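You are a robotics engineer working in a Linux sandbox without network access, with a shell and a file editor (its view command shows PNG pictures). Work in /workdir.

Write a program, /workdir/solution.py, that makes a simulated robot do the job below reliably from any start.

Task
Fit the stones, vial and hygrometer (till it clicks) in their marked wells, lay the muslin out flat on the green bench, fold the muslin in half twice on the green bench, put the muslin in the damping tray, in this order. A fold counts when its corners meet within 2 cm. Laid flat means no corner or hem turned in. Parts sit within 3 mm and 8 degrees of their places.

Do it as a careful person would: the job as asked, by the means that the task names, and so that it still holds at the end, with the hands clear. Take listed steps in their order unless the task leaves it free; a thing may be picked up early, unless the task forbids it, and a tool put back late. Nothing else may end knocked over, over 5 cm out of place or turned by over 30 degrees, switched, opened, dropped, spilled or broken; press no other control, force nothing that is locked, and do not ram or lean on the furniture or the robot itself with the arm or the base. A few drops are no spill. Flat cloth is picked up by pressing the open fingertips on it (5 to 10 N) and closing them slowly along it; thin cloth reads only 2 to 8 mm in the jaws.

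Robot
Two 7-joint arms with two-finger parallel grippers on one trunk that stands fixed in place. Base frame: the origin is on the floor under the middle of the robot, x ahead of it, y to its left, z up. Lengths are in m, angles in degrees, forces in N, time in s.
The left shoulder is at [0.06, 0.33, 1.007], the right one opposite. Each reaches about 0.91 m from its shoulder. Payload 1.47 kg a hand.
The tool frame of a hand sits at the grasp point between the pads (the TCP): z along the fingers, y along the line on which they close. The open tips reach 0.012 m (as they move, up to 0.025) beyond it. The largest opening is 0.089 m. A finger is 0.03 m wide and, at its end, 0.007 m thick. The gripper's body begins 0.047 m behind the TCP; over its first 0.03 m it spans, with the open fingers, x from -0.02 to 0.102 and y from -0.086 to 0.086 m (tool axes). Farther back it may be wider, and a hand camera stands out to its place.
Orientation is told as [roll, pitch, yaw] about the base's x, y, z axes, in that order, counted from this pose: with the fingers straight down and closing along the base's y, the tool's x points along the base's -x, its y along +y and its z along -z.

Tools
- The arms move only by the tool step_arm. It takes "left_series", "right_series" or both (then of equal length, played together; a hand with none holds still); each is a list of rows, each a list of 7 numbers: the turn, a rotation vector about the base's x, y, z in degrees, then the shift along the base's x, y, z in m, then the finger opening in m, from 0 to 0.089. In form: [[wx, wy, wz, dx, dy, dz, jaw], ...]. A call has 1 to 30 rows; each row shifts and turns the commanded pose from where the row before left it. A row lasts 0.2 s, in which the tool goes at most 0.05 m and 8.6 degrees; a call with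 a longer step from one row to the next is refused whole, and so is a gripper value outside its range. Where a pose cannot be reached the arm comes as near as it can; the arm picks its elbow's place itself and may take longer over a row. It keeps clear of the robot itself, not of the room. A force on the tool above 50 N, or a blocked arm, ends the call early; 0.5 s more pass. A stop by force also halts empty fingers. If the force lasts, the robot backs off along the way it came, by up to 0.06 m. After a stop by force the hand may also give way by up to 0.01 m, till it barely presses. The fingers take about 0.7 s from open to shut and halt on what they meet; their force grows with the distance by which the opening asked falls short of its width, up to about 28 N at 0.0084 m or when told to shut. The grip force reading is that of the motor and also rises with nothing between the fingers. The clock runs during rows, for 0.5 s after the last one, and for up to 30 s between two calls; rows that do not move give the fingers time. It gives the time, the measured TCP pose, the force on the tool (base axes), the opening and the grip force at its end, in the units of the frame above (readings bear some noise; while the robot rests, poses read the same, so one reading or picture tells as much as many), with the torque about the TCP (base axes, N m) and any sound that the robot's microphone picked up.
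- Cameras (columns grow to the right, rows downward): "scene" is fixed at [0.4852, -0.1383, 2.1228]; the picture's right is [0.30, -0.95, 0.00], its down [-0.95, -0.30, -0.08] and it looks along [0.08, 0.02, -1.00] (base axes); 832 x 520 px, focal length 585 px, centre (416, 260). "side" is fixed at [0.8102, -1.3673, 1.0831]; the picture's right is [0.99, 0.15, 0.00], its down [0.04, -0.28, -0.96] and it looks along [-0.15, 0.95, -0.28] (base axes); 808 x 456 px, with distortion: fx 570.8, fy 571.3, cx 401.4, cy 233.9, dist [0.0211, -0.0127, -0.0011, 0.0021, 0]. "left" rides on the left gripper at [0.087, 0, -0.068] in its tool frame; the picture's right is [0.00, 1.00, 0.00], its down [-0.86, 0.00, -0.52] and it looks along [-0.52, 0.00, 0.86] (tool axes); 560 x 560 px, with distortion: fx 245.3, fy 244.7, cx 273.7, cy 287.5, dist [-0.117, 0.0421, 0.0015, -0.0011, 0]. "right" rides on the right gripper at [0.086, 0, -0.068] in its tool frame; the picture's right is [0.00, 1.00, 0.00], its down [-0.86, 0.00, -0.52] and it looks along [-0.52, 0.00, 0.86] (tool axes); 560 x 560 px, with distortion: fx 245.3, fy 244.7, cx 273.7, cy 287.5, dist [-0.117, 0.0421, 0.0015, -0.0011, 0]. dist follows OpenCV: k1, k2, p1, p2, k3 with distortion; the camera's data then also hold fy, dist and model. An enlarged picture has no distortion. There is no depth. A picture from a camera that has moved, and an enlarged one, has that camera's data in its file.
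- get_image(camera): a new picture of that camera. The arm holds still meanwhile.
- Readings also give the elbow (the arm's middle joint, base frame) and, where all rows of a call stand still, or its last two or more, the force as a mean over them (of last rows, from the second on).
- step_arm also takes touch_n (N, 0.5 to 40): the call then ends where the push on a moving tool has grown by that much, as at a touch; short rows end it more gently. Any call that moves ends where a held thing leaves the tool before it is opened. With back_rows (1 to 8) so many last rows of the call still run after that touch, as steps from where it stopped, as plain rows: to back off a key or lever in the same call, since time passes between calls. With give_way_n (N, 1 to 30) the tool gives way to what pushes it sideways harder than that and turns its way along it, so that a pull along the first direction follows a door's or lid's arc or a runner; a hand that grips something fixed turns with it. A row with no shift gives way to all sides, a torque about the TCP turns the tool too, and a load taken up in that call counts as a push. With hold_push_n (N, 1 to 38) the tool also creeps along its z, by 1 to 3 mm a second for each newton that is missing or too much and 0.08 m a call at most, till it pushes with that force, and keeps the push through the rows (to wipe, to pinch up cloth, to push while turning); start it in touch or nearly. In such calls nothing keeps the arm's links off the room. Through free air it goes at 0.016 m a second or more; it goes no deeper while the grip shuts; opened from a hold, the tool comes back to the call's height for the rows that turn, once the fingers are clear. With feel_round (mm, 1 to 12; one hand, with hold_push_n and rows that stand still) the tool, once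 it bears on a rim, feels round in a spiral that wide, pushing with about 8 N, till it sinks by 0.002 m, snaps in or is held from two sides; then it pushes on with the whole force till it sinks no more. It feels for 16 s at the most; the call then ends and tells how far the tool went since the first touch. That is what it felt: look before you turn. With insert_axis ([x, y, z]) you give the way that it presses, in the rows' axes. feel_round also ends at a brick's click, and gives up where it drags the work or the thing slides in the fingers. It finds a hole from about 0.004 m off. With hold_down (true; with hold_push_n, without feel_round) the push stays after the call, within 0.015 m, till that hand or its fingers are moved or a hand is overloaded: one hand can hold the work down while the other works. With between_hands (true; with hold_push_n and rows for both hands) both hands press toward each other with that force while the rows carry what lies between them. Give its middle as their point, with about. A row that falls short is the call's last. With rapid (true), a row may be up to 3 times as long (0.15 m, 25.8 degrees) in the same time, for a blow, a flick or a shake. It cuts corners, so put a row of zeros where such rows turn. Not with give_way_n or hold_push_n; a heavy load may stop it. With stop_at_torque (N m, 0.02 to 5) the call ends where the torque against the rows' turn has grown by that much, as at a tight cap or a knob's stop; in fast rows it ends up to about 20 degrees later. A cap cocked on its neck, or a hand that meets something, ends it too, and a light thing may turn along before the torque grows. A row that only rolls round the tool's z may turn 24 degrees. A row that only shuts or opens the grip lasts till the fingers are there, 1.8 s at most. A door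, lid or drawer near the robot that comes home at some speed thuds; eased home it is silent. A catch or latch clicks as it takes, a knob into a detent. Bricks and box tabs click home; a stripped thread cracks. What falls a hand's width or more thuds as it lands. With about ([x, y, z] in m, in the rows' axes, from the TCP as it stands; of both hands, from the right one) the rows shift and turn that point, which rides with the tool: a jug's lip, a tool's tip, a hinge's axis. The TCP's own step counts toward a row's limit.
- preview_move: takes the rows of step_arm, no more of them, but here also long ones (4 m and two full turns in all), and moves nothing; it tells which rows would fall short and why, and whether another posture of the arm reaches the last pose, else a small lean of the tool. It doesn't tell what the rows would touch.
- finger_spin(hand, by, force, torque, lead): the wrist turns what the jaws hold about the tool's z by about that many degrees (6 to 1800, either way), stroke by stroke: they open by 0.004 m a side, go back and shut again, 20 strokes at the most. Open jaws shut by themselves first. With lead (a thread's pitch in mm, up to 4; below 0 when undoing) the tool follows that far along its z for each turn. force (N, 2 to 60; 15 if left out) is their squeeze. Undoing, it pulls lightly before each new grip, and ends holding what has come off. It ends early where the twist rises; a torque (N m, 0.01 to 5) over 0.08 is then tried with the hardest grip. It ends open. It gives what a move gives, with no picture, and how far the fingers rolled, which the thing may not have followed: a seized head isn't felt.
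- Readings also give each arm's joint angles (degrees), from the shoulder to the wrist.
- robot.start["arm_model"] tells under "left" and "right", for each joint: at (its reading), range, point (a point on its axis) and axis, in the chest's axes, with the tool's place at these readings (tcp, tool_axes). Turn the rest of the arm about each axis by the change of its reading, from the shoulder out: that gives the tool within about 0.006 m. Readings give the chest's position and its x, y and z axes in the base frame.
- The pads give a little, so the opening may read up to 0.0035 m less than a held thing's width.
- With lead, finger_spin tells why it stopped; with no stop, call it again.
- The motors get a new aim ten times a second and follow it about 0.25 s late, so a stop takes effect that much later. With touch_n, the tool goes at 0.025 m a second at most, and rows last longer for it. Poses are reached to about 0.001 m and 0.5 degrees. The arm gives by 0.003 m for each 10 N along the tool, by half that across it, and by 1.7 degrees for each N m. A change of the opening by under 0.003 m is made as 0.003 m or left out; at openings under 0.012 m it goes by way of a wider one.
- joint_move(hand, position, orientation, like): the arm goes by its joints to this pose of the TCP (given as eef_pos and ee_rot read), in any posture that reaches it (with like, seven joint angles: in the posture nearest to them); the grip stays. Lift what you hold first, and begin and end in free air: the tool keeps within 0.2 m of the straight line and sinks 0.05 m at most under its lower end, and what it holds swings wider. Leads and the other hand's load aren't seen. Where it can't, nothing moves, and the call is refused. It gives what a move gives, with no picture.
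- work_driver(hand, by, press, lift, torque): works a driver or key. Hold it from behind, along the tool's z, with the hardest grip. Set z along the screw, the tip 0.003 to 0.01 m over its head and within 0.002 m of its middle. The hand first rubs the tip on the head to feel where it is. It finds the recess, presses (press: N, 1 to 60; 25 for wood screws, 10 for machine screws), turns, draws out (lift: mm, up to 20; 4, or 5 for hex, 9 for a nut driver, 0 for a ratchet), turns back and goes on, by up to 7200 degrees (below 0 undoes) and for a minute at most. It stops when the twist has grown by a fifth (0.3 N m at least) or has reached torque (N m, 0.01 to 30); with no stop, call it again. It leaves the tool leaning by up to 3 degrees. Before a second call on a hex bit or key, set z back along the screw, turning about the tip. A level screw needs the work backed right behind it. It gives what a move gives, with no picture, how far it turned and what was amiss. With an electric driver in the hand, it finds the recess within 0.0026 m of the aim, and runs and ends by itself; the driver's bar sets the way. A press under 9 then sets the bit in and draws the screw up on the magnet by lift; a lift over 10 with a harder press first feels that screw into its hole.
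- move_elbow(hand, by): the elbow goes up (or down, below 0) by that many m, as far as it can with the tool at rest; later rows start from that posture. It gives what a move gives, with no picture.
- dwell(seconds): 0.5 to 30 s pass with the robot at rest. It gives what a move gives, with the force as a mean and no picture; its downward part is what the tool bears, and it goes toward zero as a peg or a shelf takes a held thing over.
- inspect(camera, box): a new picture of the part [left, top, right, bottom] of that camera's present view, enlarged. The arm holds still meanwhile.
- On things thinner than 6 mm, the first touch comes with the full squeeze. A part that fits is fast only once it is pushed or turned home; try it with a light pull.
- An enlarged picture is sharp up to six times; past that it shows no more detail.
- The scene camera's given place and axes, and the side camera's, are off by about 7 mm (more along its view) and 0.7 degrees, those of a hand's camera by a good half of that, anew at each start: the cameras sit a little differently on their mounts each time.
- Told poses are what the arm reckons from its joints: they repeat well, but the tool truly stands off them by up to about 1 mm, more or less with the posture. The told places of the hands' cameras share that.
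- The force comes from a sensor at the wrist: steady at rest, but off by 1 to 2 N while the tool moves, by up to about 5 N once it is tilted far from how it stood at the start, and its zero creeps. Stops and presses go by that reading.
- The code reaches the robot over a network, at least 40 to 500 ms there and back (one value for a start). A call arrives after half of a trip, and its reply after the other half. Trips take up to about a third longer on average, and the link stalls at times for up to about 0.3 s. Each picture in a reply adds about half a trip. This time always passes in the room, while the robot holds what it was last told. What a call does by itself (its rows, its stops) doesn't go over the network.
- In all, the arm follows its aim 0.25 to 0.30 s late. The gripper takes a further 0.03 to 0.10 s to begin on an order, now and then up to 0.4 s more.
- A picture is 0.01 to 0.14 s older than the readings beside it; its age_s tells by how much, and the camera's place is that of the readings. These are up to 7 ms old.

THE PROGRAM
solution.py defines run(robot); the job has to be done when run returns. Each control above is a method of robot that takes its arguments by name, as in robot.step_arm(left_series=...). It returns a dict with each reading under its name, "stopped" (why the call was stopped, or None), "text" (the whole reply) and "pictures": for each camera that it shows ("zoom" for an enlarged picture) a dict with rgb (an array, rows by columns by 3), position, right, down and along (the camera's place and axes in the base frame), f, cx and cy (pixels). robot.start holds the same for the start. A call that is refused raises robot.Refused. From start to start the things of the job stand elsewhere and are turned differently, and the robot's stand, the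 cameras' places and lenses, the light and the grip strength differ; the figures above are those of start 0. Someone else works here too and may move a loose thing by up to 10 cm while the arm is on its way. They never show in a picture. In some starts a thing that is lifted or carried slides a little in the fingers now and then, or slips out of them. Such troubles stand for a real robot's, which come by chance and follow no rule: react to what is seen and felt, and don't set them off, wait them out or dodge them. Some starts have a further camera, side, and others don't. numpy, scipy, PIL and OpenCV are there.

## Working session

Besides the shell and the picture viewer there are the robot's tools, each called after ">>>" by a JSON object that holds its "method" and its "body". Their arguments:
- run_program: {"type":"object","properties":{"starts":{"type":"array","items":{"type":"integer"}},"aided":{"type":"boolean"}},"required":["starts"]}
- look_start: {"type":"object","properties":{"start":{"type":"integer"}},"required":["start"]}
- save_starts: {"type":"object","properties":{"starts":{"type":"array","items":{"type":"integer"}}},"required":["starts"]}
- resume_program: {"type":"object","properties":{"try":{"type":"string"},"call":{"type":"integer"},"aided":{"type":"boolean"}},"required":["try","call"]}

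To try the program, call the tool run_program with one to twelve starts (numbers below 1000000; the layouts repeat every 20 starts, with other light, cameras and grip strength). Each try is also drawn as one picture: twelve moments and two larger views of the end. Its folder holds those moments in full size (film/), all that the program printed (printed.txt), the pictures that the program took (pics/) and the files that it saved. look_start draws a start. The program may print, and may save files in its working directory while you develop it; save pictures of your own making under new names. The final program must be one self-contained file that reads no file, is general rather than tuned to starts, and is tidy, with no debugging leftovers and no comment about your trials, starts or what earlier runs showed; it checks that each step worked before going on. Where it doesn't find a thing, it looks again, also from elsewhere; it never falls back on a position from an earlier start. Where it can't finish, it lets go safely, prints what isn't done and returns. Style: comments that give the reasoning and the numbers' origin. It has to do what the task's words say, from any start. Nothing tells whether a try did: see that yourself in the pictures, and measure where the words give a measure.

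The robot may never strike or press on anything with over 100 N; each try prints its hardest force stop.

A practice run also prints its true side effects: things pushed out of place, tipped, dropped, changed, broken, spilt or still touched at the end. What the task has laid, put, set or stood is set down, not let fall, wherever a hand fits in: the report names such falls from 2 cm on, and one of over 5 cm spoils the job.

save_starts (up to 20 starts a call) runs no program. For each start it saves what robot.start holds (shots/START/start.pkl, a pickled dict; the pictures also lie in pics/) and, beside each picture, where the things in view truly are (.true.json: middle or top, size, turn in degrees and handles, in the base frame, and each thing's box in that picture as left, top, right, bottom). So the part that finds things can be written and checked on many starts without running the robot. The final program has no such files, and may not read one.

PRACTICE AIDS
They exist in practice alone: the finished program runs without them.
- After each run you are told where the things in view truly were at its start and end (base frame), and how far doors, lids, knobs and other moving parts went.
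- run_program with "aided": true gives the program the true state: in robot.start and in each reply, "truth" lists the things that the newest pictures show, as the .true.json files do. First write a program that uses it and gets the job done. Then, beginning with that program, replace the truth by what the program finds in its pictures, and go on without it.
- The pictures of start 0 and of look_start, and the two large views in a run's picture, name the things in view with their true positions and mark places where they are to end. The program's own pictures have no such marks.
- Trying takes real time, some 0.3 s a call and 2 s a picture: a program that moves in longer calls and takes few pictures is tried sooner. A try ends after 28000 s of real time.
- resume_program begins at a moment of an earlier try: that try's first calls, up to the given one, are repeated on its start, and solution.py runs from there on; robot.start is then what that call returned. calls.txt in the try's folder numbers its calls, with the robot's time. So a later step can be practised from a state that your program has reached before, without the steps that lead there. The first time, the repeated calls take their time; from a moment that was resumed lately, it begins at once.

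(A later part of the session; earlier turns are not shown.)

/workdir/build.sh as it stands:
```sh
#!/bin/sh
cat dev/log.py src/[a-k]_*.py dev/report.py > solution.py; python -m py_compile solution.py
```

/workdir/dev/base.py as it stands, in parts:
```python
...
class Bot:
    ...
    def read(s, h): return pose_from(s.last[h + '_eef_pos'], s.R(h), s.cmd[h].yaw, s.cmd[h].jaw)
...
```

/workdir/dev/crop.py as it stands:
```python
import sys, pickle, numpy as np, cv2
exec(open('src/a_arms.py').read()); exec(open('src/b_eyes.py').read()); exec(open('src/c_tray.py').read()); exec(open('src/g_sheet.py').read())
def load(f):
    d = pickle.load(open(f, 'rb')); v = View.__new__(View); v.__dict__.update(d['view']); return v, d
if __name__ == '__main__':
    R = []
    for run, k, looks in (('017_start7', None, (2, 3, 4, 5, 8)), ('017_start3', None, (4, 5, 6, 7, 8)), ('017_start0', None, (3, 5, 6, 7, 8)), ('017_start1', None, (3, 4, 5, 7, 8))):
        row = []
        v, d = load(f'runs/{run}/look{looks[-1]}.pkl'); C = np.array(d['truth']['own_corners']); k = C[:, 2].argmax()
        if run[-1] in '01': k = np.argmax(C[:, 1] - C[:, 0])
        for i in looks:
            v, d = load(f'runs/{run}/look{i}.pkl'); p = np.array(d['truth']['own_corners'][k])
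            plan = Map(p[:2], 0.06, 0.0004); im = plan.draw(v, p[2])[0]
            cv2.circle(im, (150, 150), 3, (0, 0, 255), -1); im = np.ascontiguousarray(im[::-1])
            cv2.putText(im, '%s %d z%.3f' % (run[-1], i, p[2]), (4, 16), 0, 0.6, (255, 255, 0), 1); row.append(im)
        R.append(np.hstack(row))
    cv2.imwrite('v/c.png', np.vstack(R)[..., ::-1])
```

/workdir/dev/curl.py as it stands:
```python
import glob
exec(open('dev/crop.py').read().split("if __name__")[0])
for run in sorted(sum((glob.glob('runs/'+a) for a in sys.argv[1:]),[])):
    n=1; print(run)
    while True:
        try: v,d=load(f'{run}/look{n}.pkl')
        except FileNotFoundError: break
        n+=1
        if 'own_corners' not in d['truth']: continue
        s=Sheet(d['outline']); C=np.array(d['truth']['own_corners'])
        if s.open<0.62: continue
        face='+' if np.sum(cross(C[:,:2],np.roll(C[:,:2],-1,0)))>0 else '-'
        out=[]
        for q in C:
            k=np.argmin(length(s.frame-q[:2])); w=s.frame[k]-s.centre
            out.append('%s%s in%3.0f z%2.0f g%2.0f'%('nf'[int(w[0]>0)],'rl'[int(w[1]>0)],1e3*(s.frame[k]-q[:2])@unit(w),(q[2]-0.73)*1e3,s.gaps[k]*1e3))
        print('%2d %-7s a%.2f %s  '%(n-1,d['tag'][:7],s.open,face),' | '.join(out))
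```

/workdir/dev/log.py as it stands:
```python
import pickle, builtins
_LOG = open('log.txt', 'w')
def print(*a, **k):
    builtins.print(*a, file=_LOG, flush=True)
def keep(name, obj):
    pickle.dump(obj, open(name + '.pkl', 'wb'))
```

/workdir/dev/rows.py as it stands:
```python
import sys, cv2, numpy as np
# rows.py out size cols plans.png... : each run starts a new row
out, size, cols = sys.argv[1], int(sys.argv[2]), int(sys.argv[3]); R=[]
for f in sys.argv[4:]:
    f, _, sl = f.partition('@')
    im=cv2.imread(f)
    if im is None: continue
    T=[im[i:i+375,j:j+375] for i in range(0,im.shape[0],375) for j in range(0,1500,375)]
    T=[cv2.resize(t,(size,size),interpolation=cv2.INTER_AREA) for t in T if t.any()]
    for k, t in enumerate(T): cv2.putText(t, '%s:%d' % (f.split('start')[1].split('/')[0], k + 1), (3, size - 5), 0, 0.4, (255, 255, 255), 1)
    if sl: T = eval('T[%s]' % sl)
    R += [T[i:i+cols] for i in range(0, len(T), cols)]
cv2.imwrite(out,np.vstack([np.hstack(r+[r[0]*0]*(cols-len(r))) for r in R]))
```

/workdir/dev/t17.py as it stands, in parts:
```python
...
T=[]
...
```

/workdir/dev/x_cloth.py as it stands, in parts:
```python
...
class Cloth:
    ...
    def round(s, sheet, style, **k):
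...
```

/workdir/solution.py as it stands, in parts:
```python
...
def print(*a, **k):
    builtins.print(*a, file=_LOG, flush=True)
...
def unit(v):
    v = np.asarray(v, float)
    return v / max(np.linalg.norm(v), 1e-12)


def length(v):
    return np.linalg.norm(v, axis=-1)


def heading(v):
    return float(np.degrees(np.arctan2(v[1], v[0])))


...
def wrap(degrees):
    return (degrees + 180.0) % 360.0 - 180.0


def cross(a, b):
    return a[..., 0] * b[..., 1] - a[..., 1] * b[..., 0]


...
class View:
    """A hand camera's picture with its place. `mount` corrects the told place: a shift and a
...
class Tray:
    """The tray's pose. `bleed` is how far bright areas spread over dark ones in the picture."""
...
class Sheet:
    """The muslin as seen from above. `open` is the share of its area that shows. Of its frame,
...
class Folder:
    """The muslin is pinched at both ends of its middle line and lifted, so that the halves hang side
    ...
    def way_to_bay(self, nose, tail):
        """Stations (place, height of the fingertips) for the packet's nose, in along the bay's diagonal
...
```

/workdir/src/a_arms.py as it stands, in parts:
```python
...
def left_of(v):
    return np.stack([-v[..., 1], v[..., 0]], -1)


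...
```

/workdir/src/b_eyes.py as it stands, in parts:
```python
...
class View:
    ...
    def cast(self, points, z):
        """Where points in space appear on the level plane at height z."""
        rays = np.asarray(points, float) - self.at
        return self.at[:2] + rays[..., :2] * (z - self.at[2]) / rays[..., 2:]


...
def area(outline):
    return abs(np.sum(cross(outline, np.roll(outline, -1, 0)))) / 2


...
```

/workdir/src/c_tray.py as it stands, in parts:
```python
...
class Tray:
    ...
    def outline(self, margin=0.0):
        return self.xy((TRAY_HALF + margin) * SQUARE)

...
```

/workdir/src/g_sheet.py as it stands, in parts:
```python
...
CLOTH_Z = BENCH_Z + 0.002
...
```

View /workdir/v/a.png

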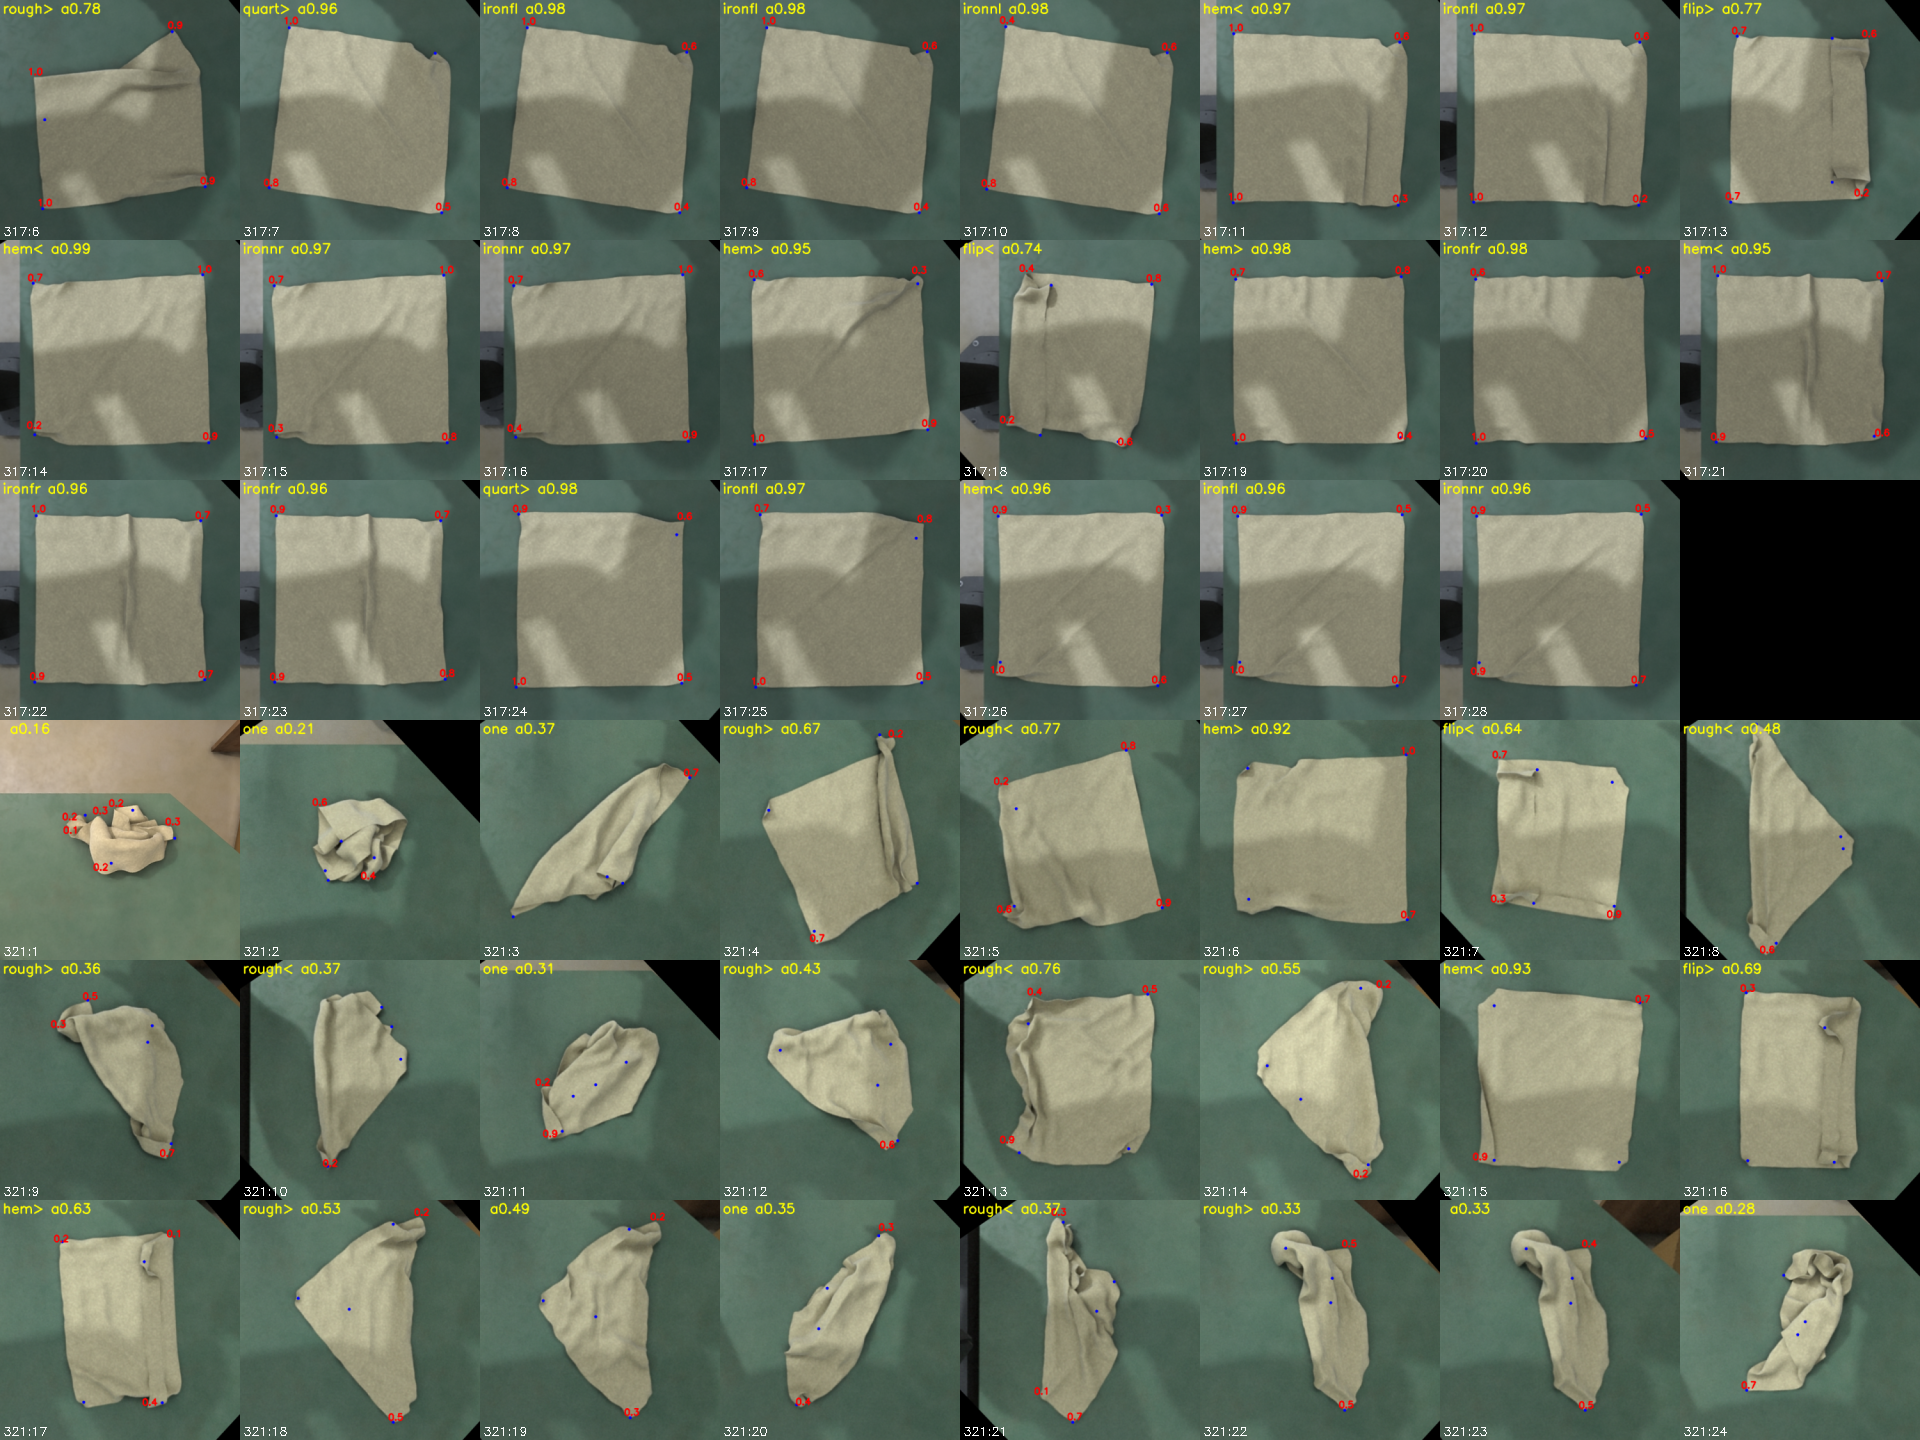

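```bash
cd /workdir && python dev/curl.py '036_start32[13]'; python dev/rows.py v/a.png 375 5 runs/036_start323/plans.png@:20
```

```text
runs/036_start321
 4 rough>  a0.67 -   nr in 59 z11 g35 | nl in 27 z24 g21 | fl in-11 z 1 g 0 | fr in-12 z 1 g 2
 5 rough<  a0.77 -   nr in 37 z 1 g 8 | nl in 56 z 0 g 5 | fl in  1 z 1 g 3 | fr in 18 z 1 g20
 6 hem>    a0.92 -   nr in 31 z 1 g 6 | nl in 27 z21 g17 | fl in  0 z 1 g 4 | fr in 14 z 1 g19
 7 flip<   a0.64 +   fr in 28 z 3 g 8 | fl in 44 z 1 g25 | nl in 69 z 5 g 7 | nr in 54 z 2 g 0
13 rough<  a0.76 +   nr in 19 z 6 g18 | fr in 39 z 0 g25 | fl in 14 z10 g12 | nl in 60 z 0 g34
15 hem<    a0.93 +   nr in 24 z 4 g 4 | fr in 25 z 1 g16 | fl in 16 z13 g11 | nl in 52 z 1 g31
16 flip>   a0.69 -   fr in 38 z14 g11 | nr in 21 z12 g15 | nl in 10 z 1 g12 | fl in 87 z 3 g 4
17 hem>    a0.63 -   fr in 21 z 5 g15 | nr in 17 z12 g12 | nl in  9 z 1 g10 | fl in 75 z 1 g 6
runs/036_start323
 6 rough<  a0.64 -   fl in 54 z 1 g58 | fr in 27 z 1 g 0 | nr in-73 z 2 g 8 | nl in 42 z 1 g44
 7 quart>  a0.96 -   fr in -0 z 1 g 4 | nr in 33 z 5 g16 | nl in 13 z 1 g17 | fl in  1 z 1 g 1
 8 flip<   a0.75 +   nr in 54 z 2 g 1 | fr in 17 z 1 g18 | fl in  6 z 1 g 8 | nl in 62 z 1 g 4
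 9 hem>    a1.00 +   nr in  2 z 5 g 2 | fr in 46 z 1 g25 | fl in -5 z 1 g 0 | nl in  6 z 3 g 5
10 ironfr  a0.99 +   nr in  2 z 5 g 3 | fr in 43 z 1 g24 | fl in -6 z 1 g 0 | nl in  6 z 3 g 5
11 hem<    a1.00 +   nr in -1 z 4 g 1 | fr in 34 z 1 g21 | fl in -0 z 1 g 4 | nl in  5 z 1 g 5
12 ironfr  a1.00 +   nr in  1 z 5 g 2 | fr in 36 z 1 g18 | fl in -1 z 1 g 2 | nl in  5 z 1 g 5
13 ironfr  a1.01 +   nr in  0 z 5 g 0 | fr in 37 z 1 g18 | fl in -2 z 1 g 0 | nl in  5 z 1 g 5
14 flip>   a0.67 -   fr in 52 z 6 g 2 | nr in 31 z 6 g 4 | nl in 12 z 1 g 7 | fl in 74 z 4 g 7
15 hem<    a0.91 -   fr in  5 z 1 g10 | nr in 26 z 3 g 0 | nl in 11 z 1 g 1 | fl in 22 z 1 g14
16 flip>   a0.67 +   nr in  3 z 8 g 8 | fr in 80 z 9 g 9 | fl in 23 z 1 g 1 | nl in  6 z 8 g 8
17 hem<    a1.02 +   nr in  3 z 5 g 4 | fr in 38 z 1 g20 | fl in  5 z 8 g 5 | nl in  2 z 2 g 1
18 ironfr  a1.01 +   nr in  3 z 5 g 4 | fr in 39 z 1 g18 | fl in  6 z 8 g 6 | nl in  2 z 2 g 1
19 flip>   a0.66 -   fr in 35 z10 g 3 | nr in 28 z 4 g 4 | nl in 12 z 1 g12 | fl in 76 z 2 g 6
20 hem<    a0.84 -   fr in -7 z 1 g 4 | nr in 32 z 1 g 3 | nl in  9 z 1 g 0 | fl in  4 z 1 g 4
21 flip>   a0.66 +   nr in  2 z 4 g 6 | fr in 85 z19 g 6 | fl in 40 z 2 g 3 | nl in  6 z 2 g 6
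22 hem<    a1.01 +   nr in  2 z 5 g 3 | fr in 42 z 1 g24 | fl in  8 z 8 g 6 | nl in  2 z 2 g 1
23 ironfr  a1.01 +   nr in  0 z 5 g 0 | fr in 40 z 1 g20 | fl in  7 z 8 g 4 | nl in  2 z 2 g 1
24 ironfr  a1.01 +   nr in  0 z 5 g 0 | fr in 41 z 1 g20 | fl in  6 z 8 g 4 | nl in  2 z 2 g 2
25 flip>   a0.66 -   fr in 37 z10 g 0 | nr in 31 z 4 g 3 | nl in 12 z 1 g11 | fl in 74 z 3 g 8
26 hem<    a0.90 -   fr in  6 z 1 g10 | nr in 37 z 8 g15 | nl in  5 z 1 g 0 | fl in  1 z 1 g 3
27 flip>   a0.68 +   nr in  5 z 6 g 7 | fr in 71 z10 g21 | fl in 28 z 2 g 9 | nl in  2 z 6 g 4
28 hem<    a1.00 +   nr in  3 z 6 g 2 | fr in 33 z 8 g21 | fl in  4 z12 g 4 | nl in  2 z 2 g 1
```

View /workdir/v/a.png

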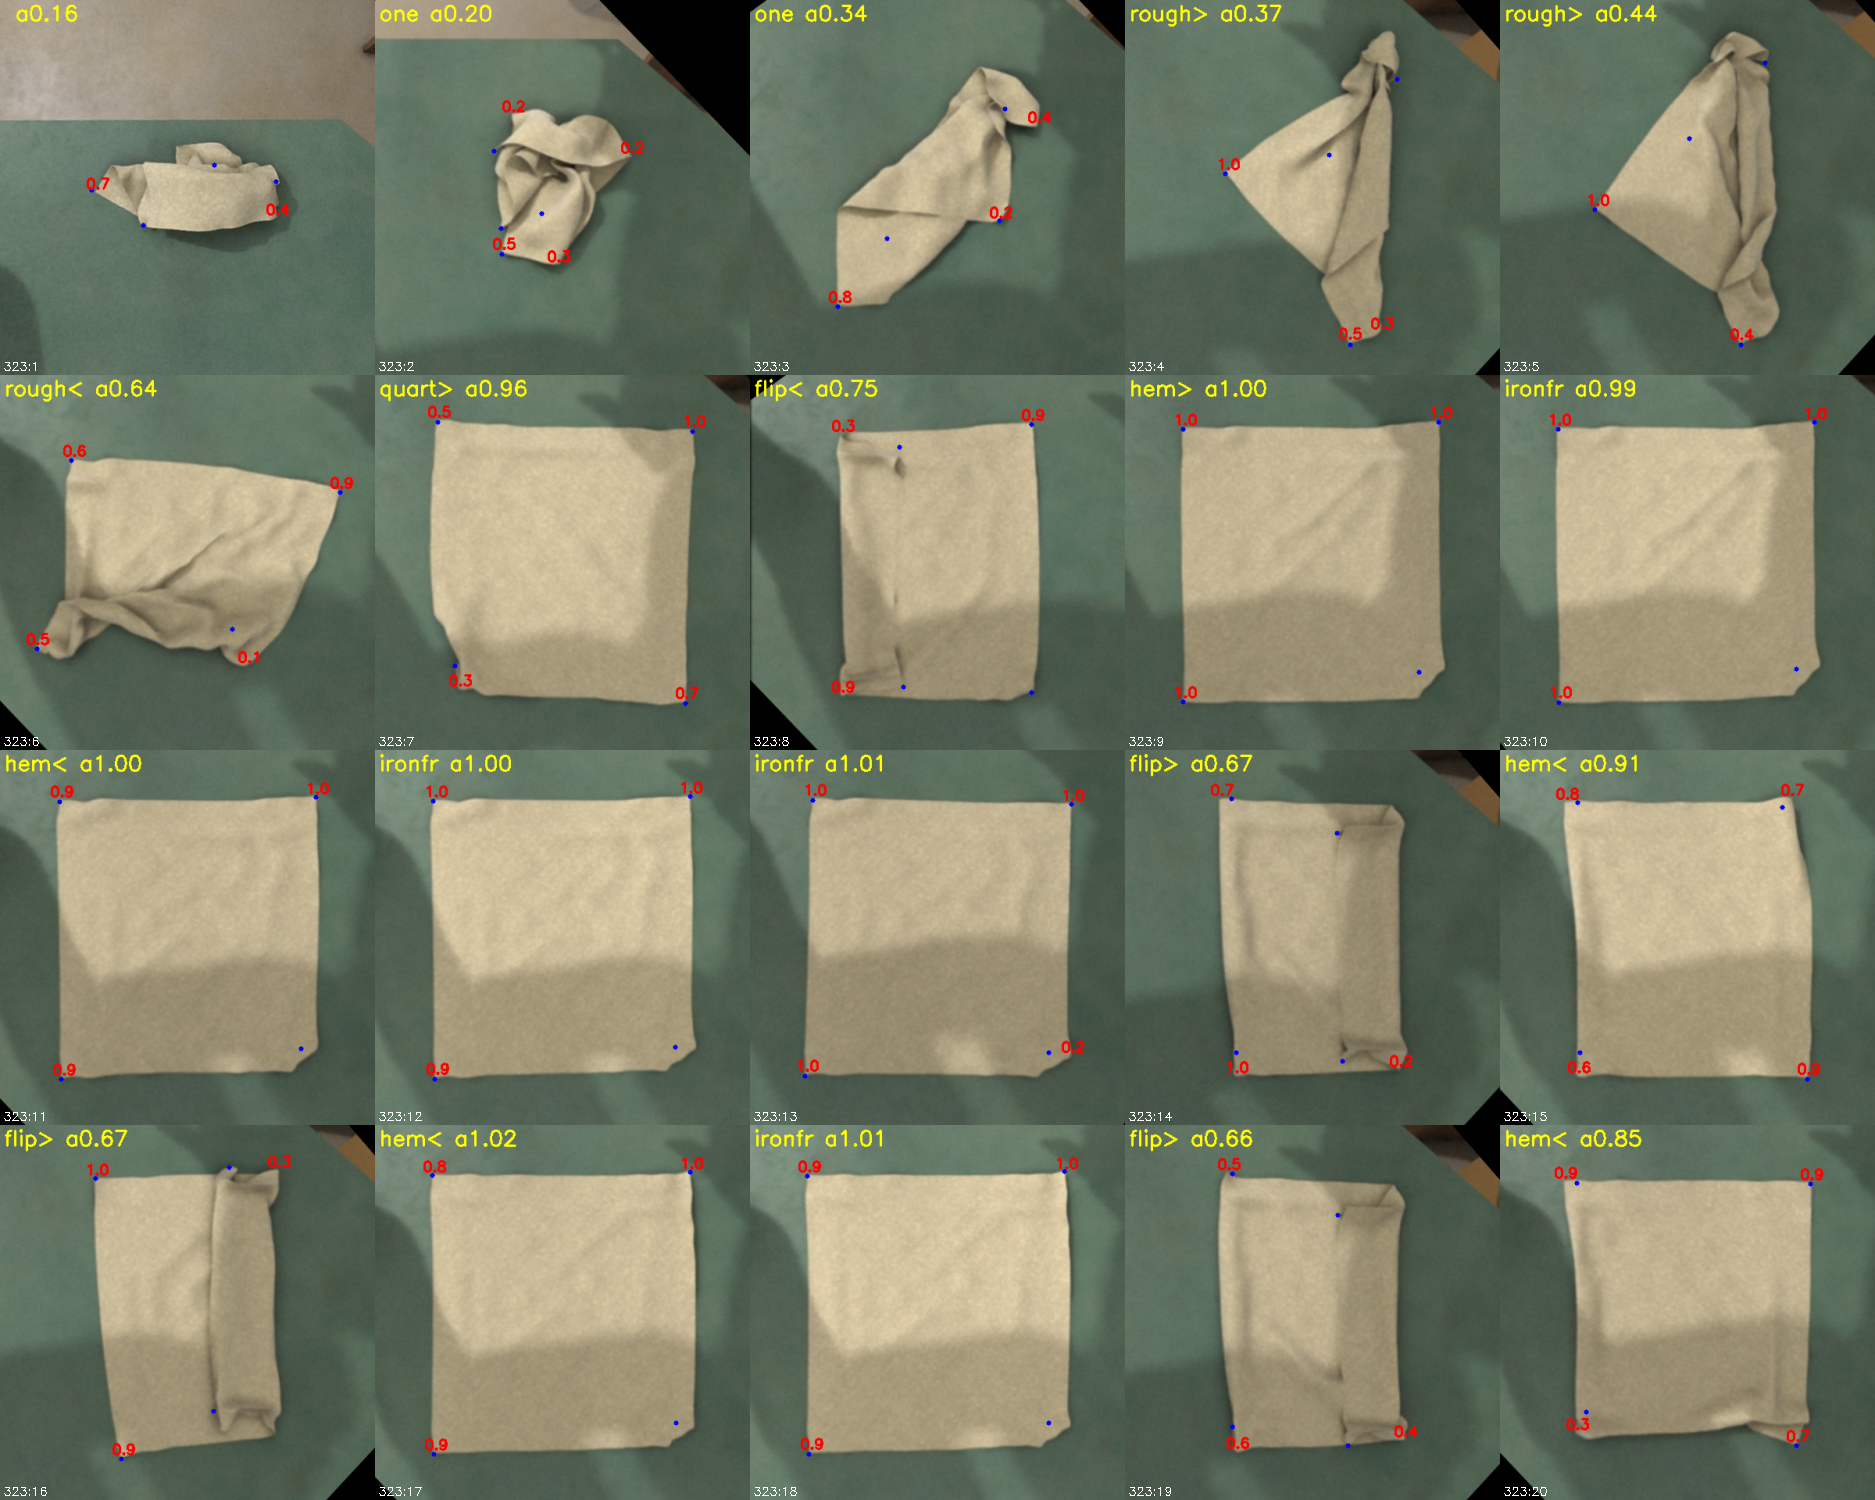

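```bash
cd /workdir && cat dev/t17.py; sed -n 1,60p src/c_tray.py; python dev/rows.py v/a.png 375 5 runs/036_start312/plans.png@9:10 runs/036_start313/plans.png@13:14 runs/036_start314/plans.png@10:11  runs/036_start315/plans.png@6:7 runs/036_start315/plans.png@33:34 runs/036_start316/plans.png@16:17 runs/036_start318/plans.png@21:22 runs/036_start319/plans.png@13:14 runs/036_start319/plans.png@27:28 runs/036_start320/plans.png@8:9 runs/036_start322/plans.png@9:10; python - <<'E'
import cv2,numpy as np
im=cv2.imread('/workdir/v/a.png'); T=[im[i:i+375,:375] for i in range(0,im.shape[0],375)]; T+=[T[0]*0]*(-len(T)%4)
cv2.imwrite('/workdir/v/a.png',np.vstack([np.hstack(T[i:i+4]) for i in range(0,len(T),4)]))
E
```

```text
import os; src=open('solution.py').read(); os.makedirs('/tmp/mock',exist_ok=True); os.chdir('/tmp/mock'); exec(src); from builtins import print
YAW=[-3,-1,-172,-22,-9,-176,-89,163,19,57,7,-172,-1,-164,-168,99,161,-82,159,-84]
BX=[.68,.58,.58,.58,.63,.58,.68,.58,.58,.63,.58,.58,.58,.63,.58,.63,.58,.68,.58,.63]; BY=[-.18,-.18,-.18,-.18,-.23,-.13,-.08,-.18,-.18,-.13,-.23,-.23,-.18,-.13,-.23,-.13,-.18,-.23,-.23,-.13]
T=[]
for k in range(20):
    class O: pass
    place=O(); place.tray=Tray(*LAYOUTS[k],YAW[k]); x,y=BX[k],BY[k]; place.arms=place.eyes=None
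    place.bench=np.array([[x-.39,y-.59],[x+.39,y-.59],[x+.39,y+.36],[x+.16,y+.59],[x-.39,y+.59]])
    h=Handler(place); f=Folder(h); nose=np.array([h.near+0.085,h.middle-0.085]); tail=nose+[0.168,0.177]; back=unit(tail-nose)
    xy=nose+0.045*back; rear=xy+0.12*back; plan=Map([0.55,-0.18],0.6,0.004); im=np.zeros((300,300,3),np.uint8); D=lambda P,c: cv2.polylines(im,[plan.cells(P).astype(np.int32)],True,c)
    D(place.bench,(0,120,0)); clear=1; spare=1; yaws=[]
    for goal,level in f.way_to_bay(nose,tail):
        for part in np.linspace(0,1,2+int(length(goal-xy)/0.03))[1:]:
            here=xy+part*(goal-xy); b=unit(rear-here); rear=here+0.12*b; c=here+0.07*b
            P=np.array([c-0.115*b,c+0.121*left_of(b),c+0.121*b,c-0.121*left_of(b)]); D(P,(90,90,90)); clear=min(clear,-depth_in(P,h.vial)-0.013)
            spare=min(spare,spare_reach('right',Pose([*here,0.815],0))); yaws.append(heading(b)%360+90-azimuth('right',here))
        xy=goal
    D(P,(0,255,255)); D(place.tray.outline(),(255,255,255)); cv2.circle(im,tuple(map(int,plan.cells(h.vial))),3,(255,100,0),-1); T.append(im[::-1])
    print(k,'middle %.2f near %.2f room %.2f vial %.3f spare %.3f yaw'%(h.middle,h.near,h.room,clear,spare),round(min(yaws)),round(max(yaws)))
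cv2.imwrite('/workdir/v/m.png',np.vstack([np.hstack(T[i:i+5]) for i in range(0,20,5)]))


# ---------------------------------------------------------------- the tray

# The tray's own measures, in its frame: u along the row of wells, v from the bay toward the wells.
TRAY_HALF = np.array([0.12, 0.165])
RIM_Z, STRIP_Z, BAY_Z = 0.76, 0.747, 0.737
WELL_U, WELL_V = (-0.096, -0.052, -0.008, 0.035, 0.088), 0.131     # STONE three times, WATER, METER
WELL_RADIUS = (0.0165, 0.0165, 0.0165, 0.0135, 0.0235)
LABEL_V, LABEL_HALF = 0.098, np.array([0.019, 0.007])
BAY_MIDDLE, BAY_HALF = np.array([0, -0.043]), 0.114
SQUARE = np.array([[-1.0, -1.0], [1, -1], [1, 1], [-1, 1]])


def strip_edges():
    """Points on the edges of the wells, the labels and the strip; normals toward the brighter side."""
    points, normals = [], []

    def line(a, b, count, normal):
        points.extend(np.linspace(a, b, count + 2)[1:-1])
        normals.extend([normal] * count)

    around = toward(np.arange(0, 360, 15))
    for u, radius in zip(WELL_U, WELL_RADIUS):
        points.extend([u, WELL_V] + radius * around)
        normals.extend(around)
        label = [u, LABEL_V] + LABEL_HALF * SQUARE
        for k, count in enumerate((7, 4, 7, 4)):
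            line(label[k], label[(k + 1) % 4], count, toward(90 * k - 90))
    u, v = TRAY_HALF
    line([-u, v], [u, v], 24, [0, -1])
    line([-u, 0.095], [-u, v], 8, [1, 0])
    line([u, 0.095], [u, v], 8, [-1, 0])
    return np.array(points), np.array(normals, float)


STRIP_POINTS, STRIP_NORMALS = strip_edges()


class Tray:
    """The tray's pose. `bleed` is how far bright areas spread over dark ones in the picture."""

    def __init__(self, x, y, yaw, bleed=0.0, z=STRIP_Z):
        self.centre, self.yaw, self.bleed, self.z = np.array([x, y]), yaw, bleed, z
        self.frame = toward(np.array([yaw, yaw + 90]))

    def xy(self, local):
        return self.centre + np.asarray(local, float) @ self.frame

    def well(self, index):
        return self.xy([WELL_U[index], WELL_V])

    def outline(self, margin=0.0):
        return self.xy((TRAY_HALF + margin) * SQUARE)

    def floor_at(self, xy):
        """Height of what a part stands on there."""
        u, v = self.frame @ (xy - self.centre)
        if abs(u) > TRAY_HALF[0] or abs(v) > TRAY_HALF[1]:
            return BENCH_Z
```

View /workdir/v/a.png

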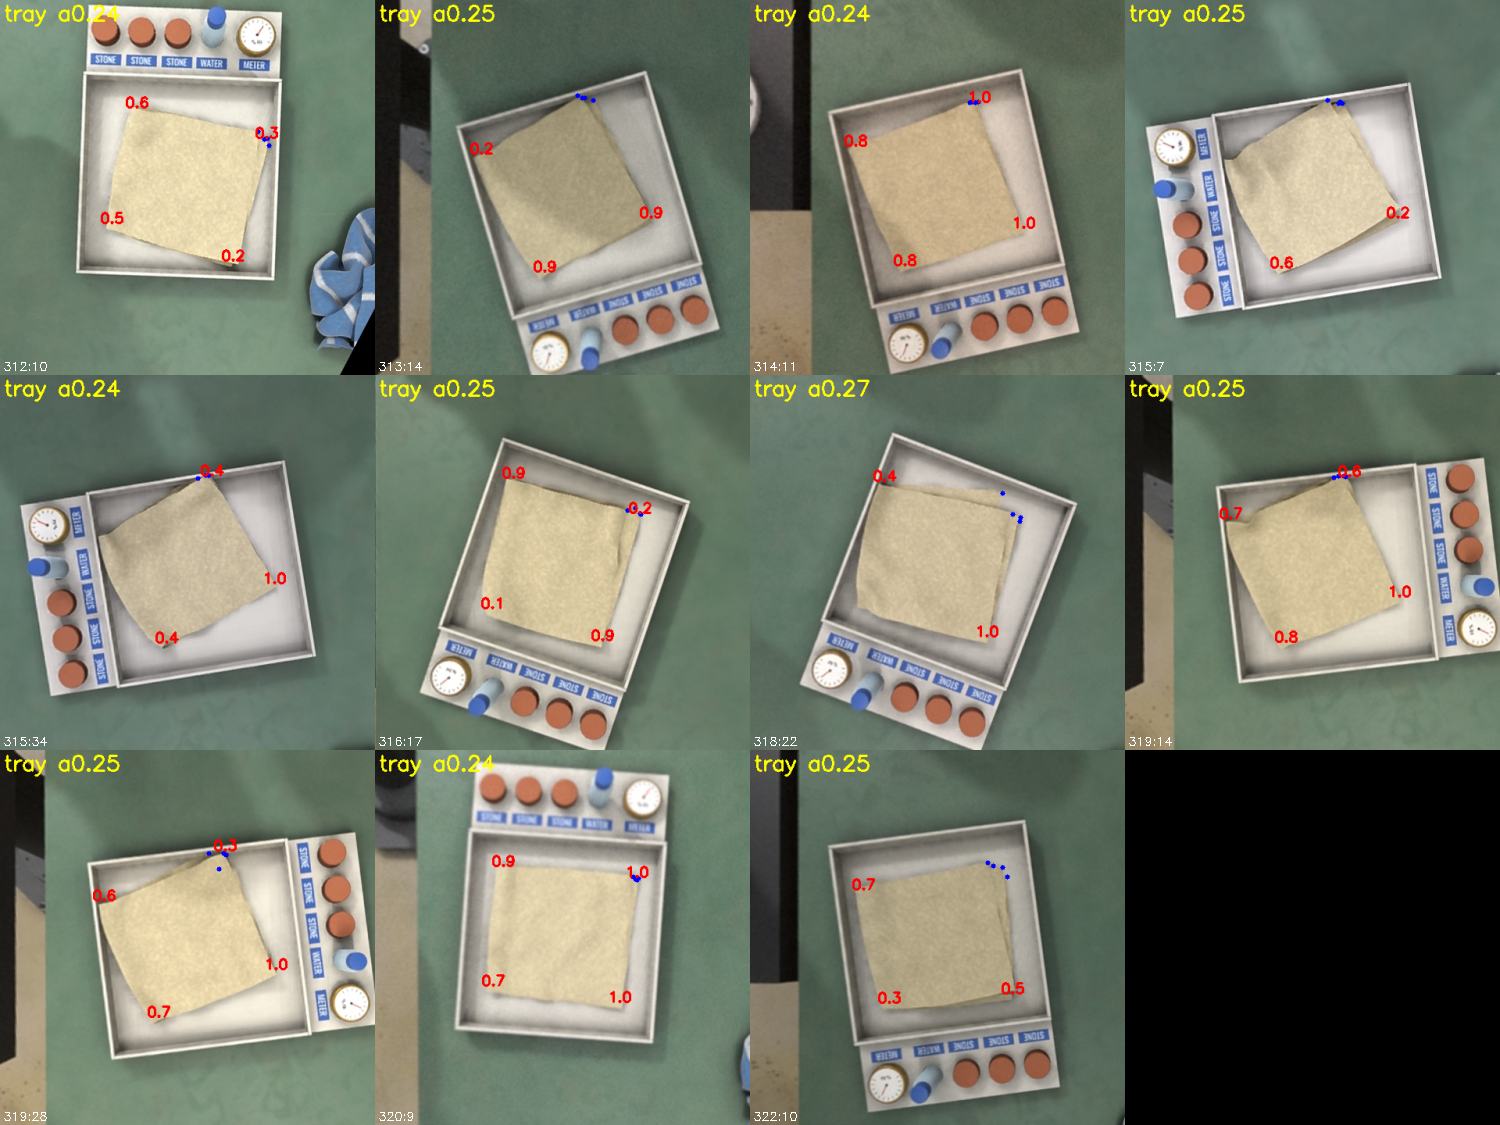

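```bash
cd /workdir && cp -r src src_bak2 && ./build.sh && cat > dev/t19.py <<'E'
import os,re,glob,pickle,sys
src=open('solution.py').read(); W=os.getcwd(); os.makedirs('/tmp/mock',exist_ok=True); os.chdir('/tmp/mock'); exec(src); from builtins import print; os.chdir(W)
def load(f):
    d = pickle.load(open(f, 'rb')); v = View.__new__(View); v.__dict__.update(d['view']); return v, d
D=[]
for run in sorted(glob.glob('runs/036*')):
    log=open(run+'/log.txt').read()
    m=re.findall(r'^mount .*\[\s*([-\d.]+)\s+([-\d.]+)\s*\] ([-\d.]+)',log,re.M)[-1]; tray=Tray(*map(float,m))
    for n in re.findall(r'^LOOK (\d+) tray',log,re.M):
        n=int(n); a=Sheet(load(f'{run}/look{n-1}.pkl')[1]['outline']); b=Sheet(load(f'{run}/look{n}.pkl')[1]['outline'])
        nose,_,tail,_=np.roll(a.frame,-np.argmin(a.frame.sum(1)),0)
        class O: pass
        f=Folder.__new__(Folder); f.place=O(); f.place.tray=tray
        way=f.way_to_bay(nose,tail); ahead=unit(way[-1][0]-way[1][0])
        n2,_,t2,_=np.roll(b.frame,-np.argmax(b.frame@ahead),0)
        back=unit(tail-nose); res=[]
        for L in (0.12,0.15,0.18,0.22):
            xy=nose+0.045*back; rear=xy+L*back
            for goal,_ in way:
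                for here in np.linspace(xy,goal,60)[1:]: rear=here+L*unit(rear-here)
                xy=goal
            res.append(round(wrap(heading(t2-n2)-heading(rear-here))))
        b2=unit(t2-n2); c=b.frame.mean(0)
        print(run,n,'yaw %.0f'%tray.yaw,'diag %.0f'%heading(ahead),'actual vs diag %.0f'%wrap(heading(n2-t2)-heading(way[2][0]-way[1][0])),'resid',res,'centre from pinch along %.0f side %.0f'%(1e3*(c-here)@b2,1e3*cross(b2,c-here)),'nose %.0f'%(1e3*(n2-here)@b2), 'diag len %.0f'%(1e3*length(t2-n2)))
E
python dev/t19.py
```

```text
runs/036_start312 10 yaw -1 diag -153 actual vs diag 5 resid [-5, -9, -13, -17] centre from pinch along 79 side 2 nose -36 diag len 237
runs/036_start313 14 yaw 196 diag -119 actual vs diag 13 resid [10, 9, 7, 6] centre from pinch along 88 side 4 nose -31 diag len 247
runs/036_start314 11 yaw 192 diag -123 actual vs diag 9 resid [7, 6, 5, 4] centre from pinch along 76 side 2 nose -39 diag len 236
runs/036_start315 7 yaw 99 diag -126 actual vs diag 17 resid [10, 6, 3, 1] centre from pinch along 83 side -4 nose -35 diag len 245
runs/036_start315 34 yaw 99 diag -126 actual vs diag 20 resid [13, 9, 6, 3] centre from pinch along 82 side -4 nose -36 diag len 240
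runs/036_start316 17 yaw 161 diag -154 actual vs diag 6 resid [1, -3, -7, -12] centre from pinch along 75 side -1 nose -42 diag len 242
runs/036_start318 22 yaw 159 diag -156 actual vs diag 8 resid [4, -1, -5, -11] centre from pinch along 75 side 3 nose -47 diag len 258
runs/036_start319 14 yaw 276 diag -129 actual vs diag 20 resid [15, 13, 10, 8] centre from pinch along 83 side -2 nose -32 diag len 239
runs/036_start319 28 yaw 276 diag -129 actual vs diag 17 resid [12, 10, 8, 6] centre from pinch along 83 side -4 nose -32 diag len 244
runs/036_start320 9 yaw -2 diag -154 actual vs diag 14 resid [4, 0, -4, -9] centre from pinch along 81 side 3 nose -36 diag len 238
runs/036_start322 10 yaw 188 diag -128 actual vs diag -2 resid [-4, -5, -7, -8] centre from pinch along 77 side 3 nose -38 diag len 244
```

```bash
cd /workdir && cat > dev/t20.py <<'E'
import glob
exec(open('dev/crop.py').read().split("if __name__")[0])
rows=[]
for run in sorted(glob.glob('runs/02[02]_start*')+glob.glob('runs/036*')):
    n=1
    while True:
        try: v,d=load(f'{run}/look{n}.pkl')
        except FileNotFoundError: break
        n+=1
        if 'own_corners' not in d['truth'] or d['tag'][:4] in ('fold','tray','flip') or n==2: continue
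        s=Sheet(d['outline'])
        if s.open>0.8: continue
        C=np.array(d['truth']['own_corners']); P=np.array([v.cast(p,CLOTH_Z) for p in C])[:,:2]
        for a,b in itertools.combinations(s.corners,2):
            dist=length(a.p-b.p)
            if dist<0.2: continue
            ia,ib=length(P-a.p).argmin(),length(P-b.p).argmin(); da,db=length(P-a.p).min(),length(P-b.p).min()
            lab=0 if max(da,db)>0.05 or ia==ib else 1 if (ia-ib)%2 else 2
            i,j=sorted((a.index,b.index)); A=area(s.outline[i:j+1])/area(s.outline); minor=min(A,abs(1-A))
            path=min(j-i,len(s.outline)-(j-i))*0.001
            rows.append((lab,dist,minor,path,a.score,b.score,s.open,a.angle,b.angle))
R=np.array(rows); np.save('/tmp/pairs.npy',R)
print(len(R),[(R[:,0]==k).sum() for k in range(3)])
for name,col,edges in (('dist',1,[.2,.24,.27,.3,.33,.36,.38,.4,.44,.6]),('minor',2,[0,.03,.06,.1,.15,.2,.3,.4,.51]),('path',3,[.2,.25,.3,.33,.36,.39,.42,.46,.5,.8])):
    print(name)
    for lo,hi in zip(edges,edges[1:]):
        m=(R[:,col]>=lo)&(R[:,col]<hi); print('  %.2f-%.2f'%(lo,hi),[(R[m,0]==k).sum() for k in range(3)])
E
python dev/t20.py 2>&1 | sed 's/np.int64(\([0-9]*\))/\1/g'
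```

```text
3487 [2376, 591, 520]
dist
  0.20-0.24 [572, 125, 108]
  0.24-0.27 [343, 105, 27]
  0.27-0.30 [383, 130, 40]
  0.30-0.33 [403, 149, 56]
  0.33-0.36 [362, 81, 72]
  0.36-0.38 [159, 1, 73]
  0.38-0.40 [101, 0, 45]
  0.40-0.44 [51, 0, 72]
  0.44-0.60 [2, 0, 27]
minor
  0.00-0.03 [264, 173, 46]
  0.03-0.06 [196, 116, 53]
  0.06-0.10 [202, 97, 84]
  0.10-0.15 [206, 56, 28]
  0.15-0.20 [220, 38, 45]
  0.20-0.30 [367, 58, 61]
  0.30-0.40 [417, 34, 102]
  0.40-0.51 [504, 19, 101]
path
  0.20-0.25 [185, 68, 53]
  0.25-0.30 [429, 160, 65]
  0.30-0.33 [308, 114, 30]
  0.33-0.36 [287, 122, 28]
  0.36-0.39 [283, 61, 48]
  0.39-0.42 [283, 42, 43]
  0.42-0.46 [270, 21, 80]
  0.46-0.50 [168, 3, 69]
  0.50-0.80 [163, 0, 104]
```

```bash
cd /workdir && cat > dev/t21.py <<'E'
import glob
exec(open('dev/crop.py').read().split("if __name__")[0])
G=[]
for run in sorted(glob.glob('runs/02[02]_start*')+glob.glob('runs/036*')):
    n=1
    while True:
        try: v,d=load(f'{run}/look{n}.pkl')
        except FileNotFoundError: break
        n+=1
        if 'own_corners' not in d['truth'] or d['tag'][:4] in ('fold','tray','flip') or n==2: continue
        s=Sheet(d['outline'])
        if s.open>0.8: continue
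        ahead=np.array([1.,0]) if '>' in d['tag'] else np.array([-1.,0]) if '<' in d['tag'] else np.zeros(2)
        C=np.array(d['truth']['own_corners']); P=np.array([v.cast(p,CLOTH_Z) for p in C])[:,:2]; rows=[]
        def trust(t): return t.score+(1-t.score)*0.5*(ahead.any() and ((t.p-s.outline)@ahead).max()<0.02 and t.angle<130)
        for a,b in itertools.combinations(s.corners,2):
            dist=length(a.p-b.p)
            if dist<0.2: continue
            ia,ib=length(P-a.p).argmin(),length(P-b.p).argmin(); da,db=length(P-a.p).min(),length(P-b.p).min()
            lab=0 if max(da,db)>0.04 or ia==ib else 1 if (ia-ib)%2 else 2
            i,j=sorted((a.index,b.index)); A=area(s.outline[i:j+1])/area(s.outline); minor=min(A,abs(1-A))
            way=unit(b.p-a.p); inward=left_of(way)*np.sign(cross(way,s.centre-a.p))
            on=s.open>0.55 and 0.27<dist<0.37 and min(a.inward@unit(inward+way),b.inward@unit(inward-way))>0.88
            rows.append((lab,dist,minor,trust(a),trust(b),on,s.open))
        if rows: G.append(np.array(rows,float))
pickle.dump(G,open('/tmp/G.pkl','wb'))
E
python dev/t21.py; cat > /tmp/e.py <<'E'
import pickle,numpy as np
G=pickle.load(open('/tmp/G.pkl','rb')); print(len(G),'with adjacent',sum((g[:,0]==1).any() for g in G))
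def ev(name,f):
    L=[g[np.argmax(f(*g.T[1:])),0] for g in G]; print(name,[int(np.sum(np.array(L)==k)) for k in range(3)])
base=lambda d,m,a,b,on,o,far=0.4: a+b+2*a*b*np.exp(-((d-0.33)/0.04)**2)+0.4*on-(d>far)+np.minimum(d,0.3)
ev('now',base)
ev('far .36',lambda *x: base(*x,far=0.36))
for k in (1,2,3,4):
    ev('minor %g'%k,lambda *x: base(*x,far=0.36)-k*x[1])
    ev('minor*open %g'%k,lambda *x: base(*x,far=0.36)-2*k*x[1]*x[5])
E
python /tmp/e.py
```

```text
295 with adjacent 167
now [181, 87, 27]
far .36 [178, 90, 27]
minor 1 [171, 95, 29]
minor*open 1 [170, 94, 31]
minor 2 [171, 94, 30]
minor*open 2 [171, 95, 29]
minor 3 [140, 96, 59]
minor*open 3 [168, 99, 28]
minor 4 [136, 100, 59]
minor*open 4 [171, 98, 26]
```

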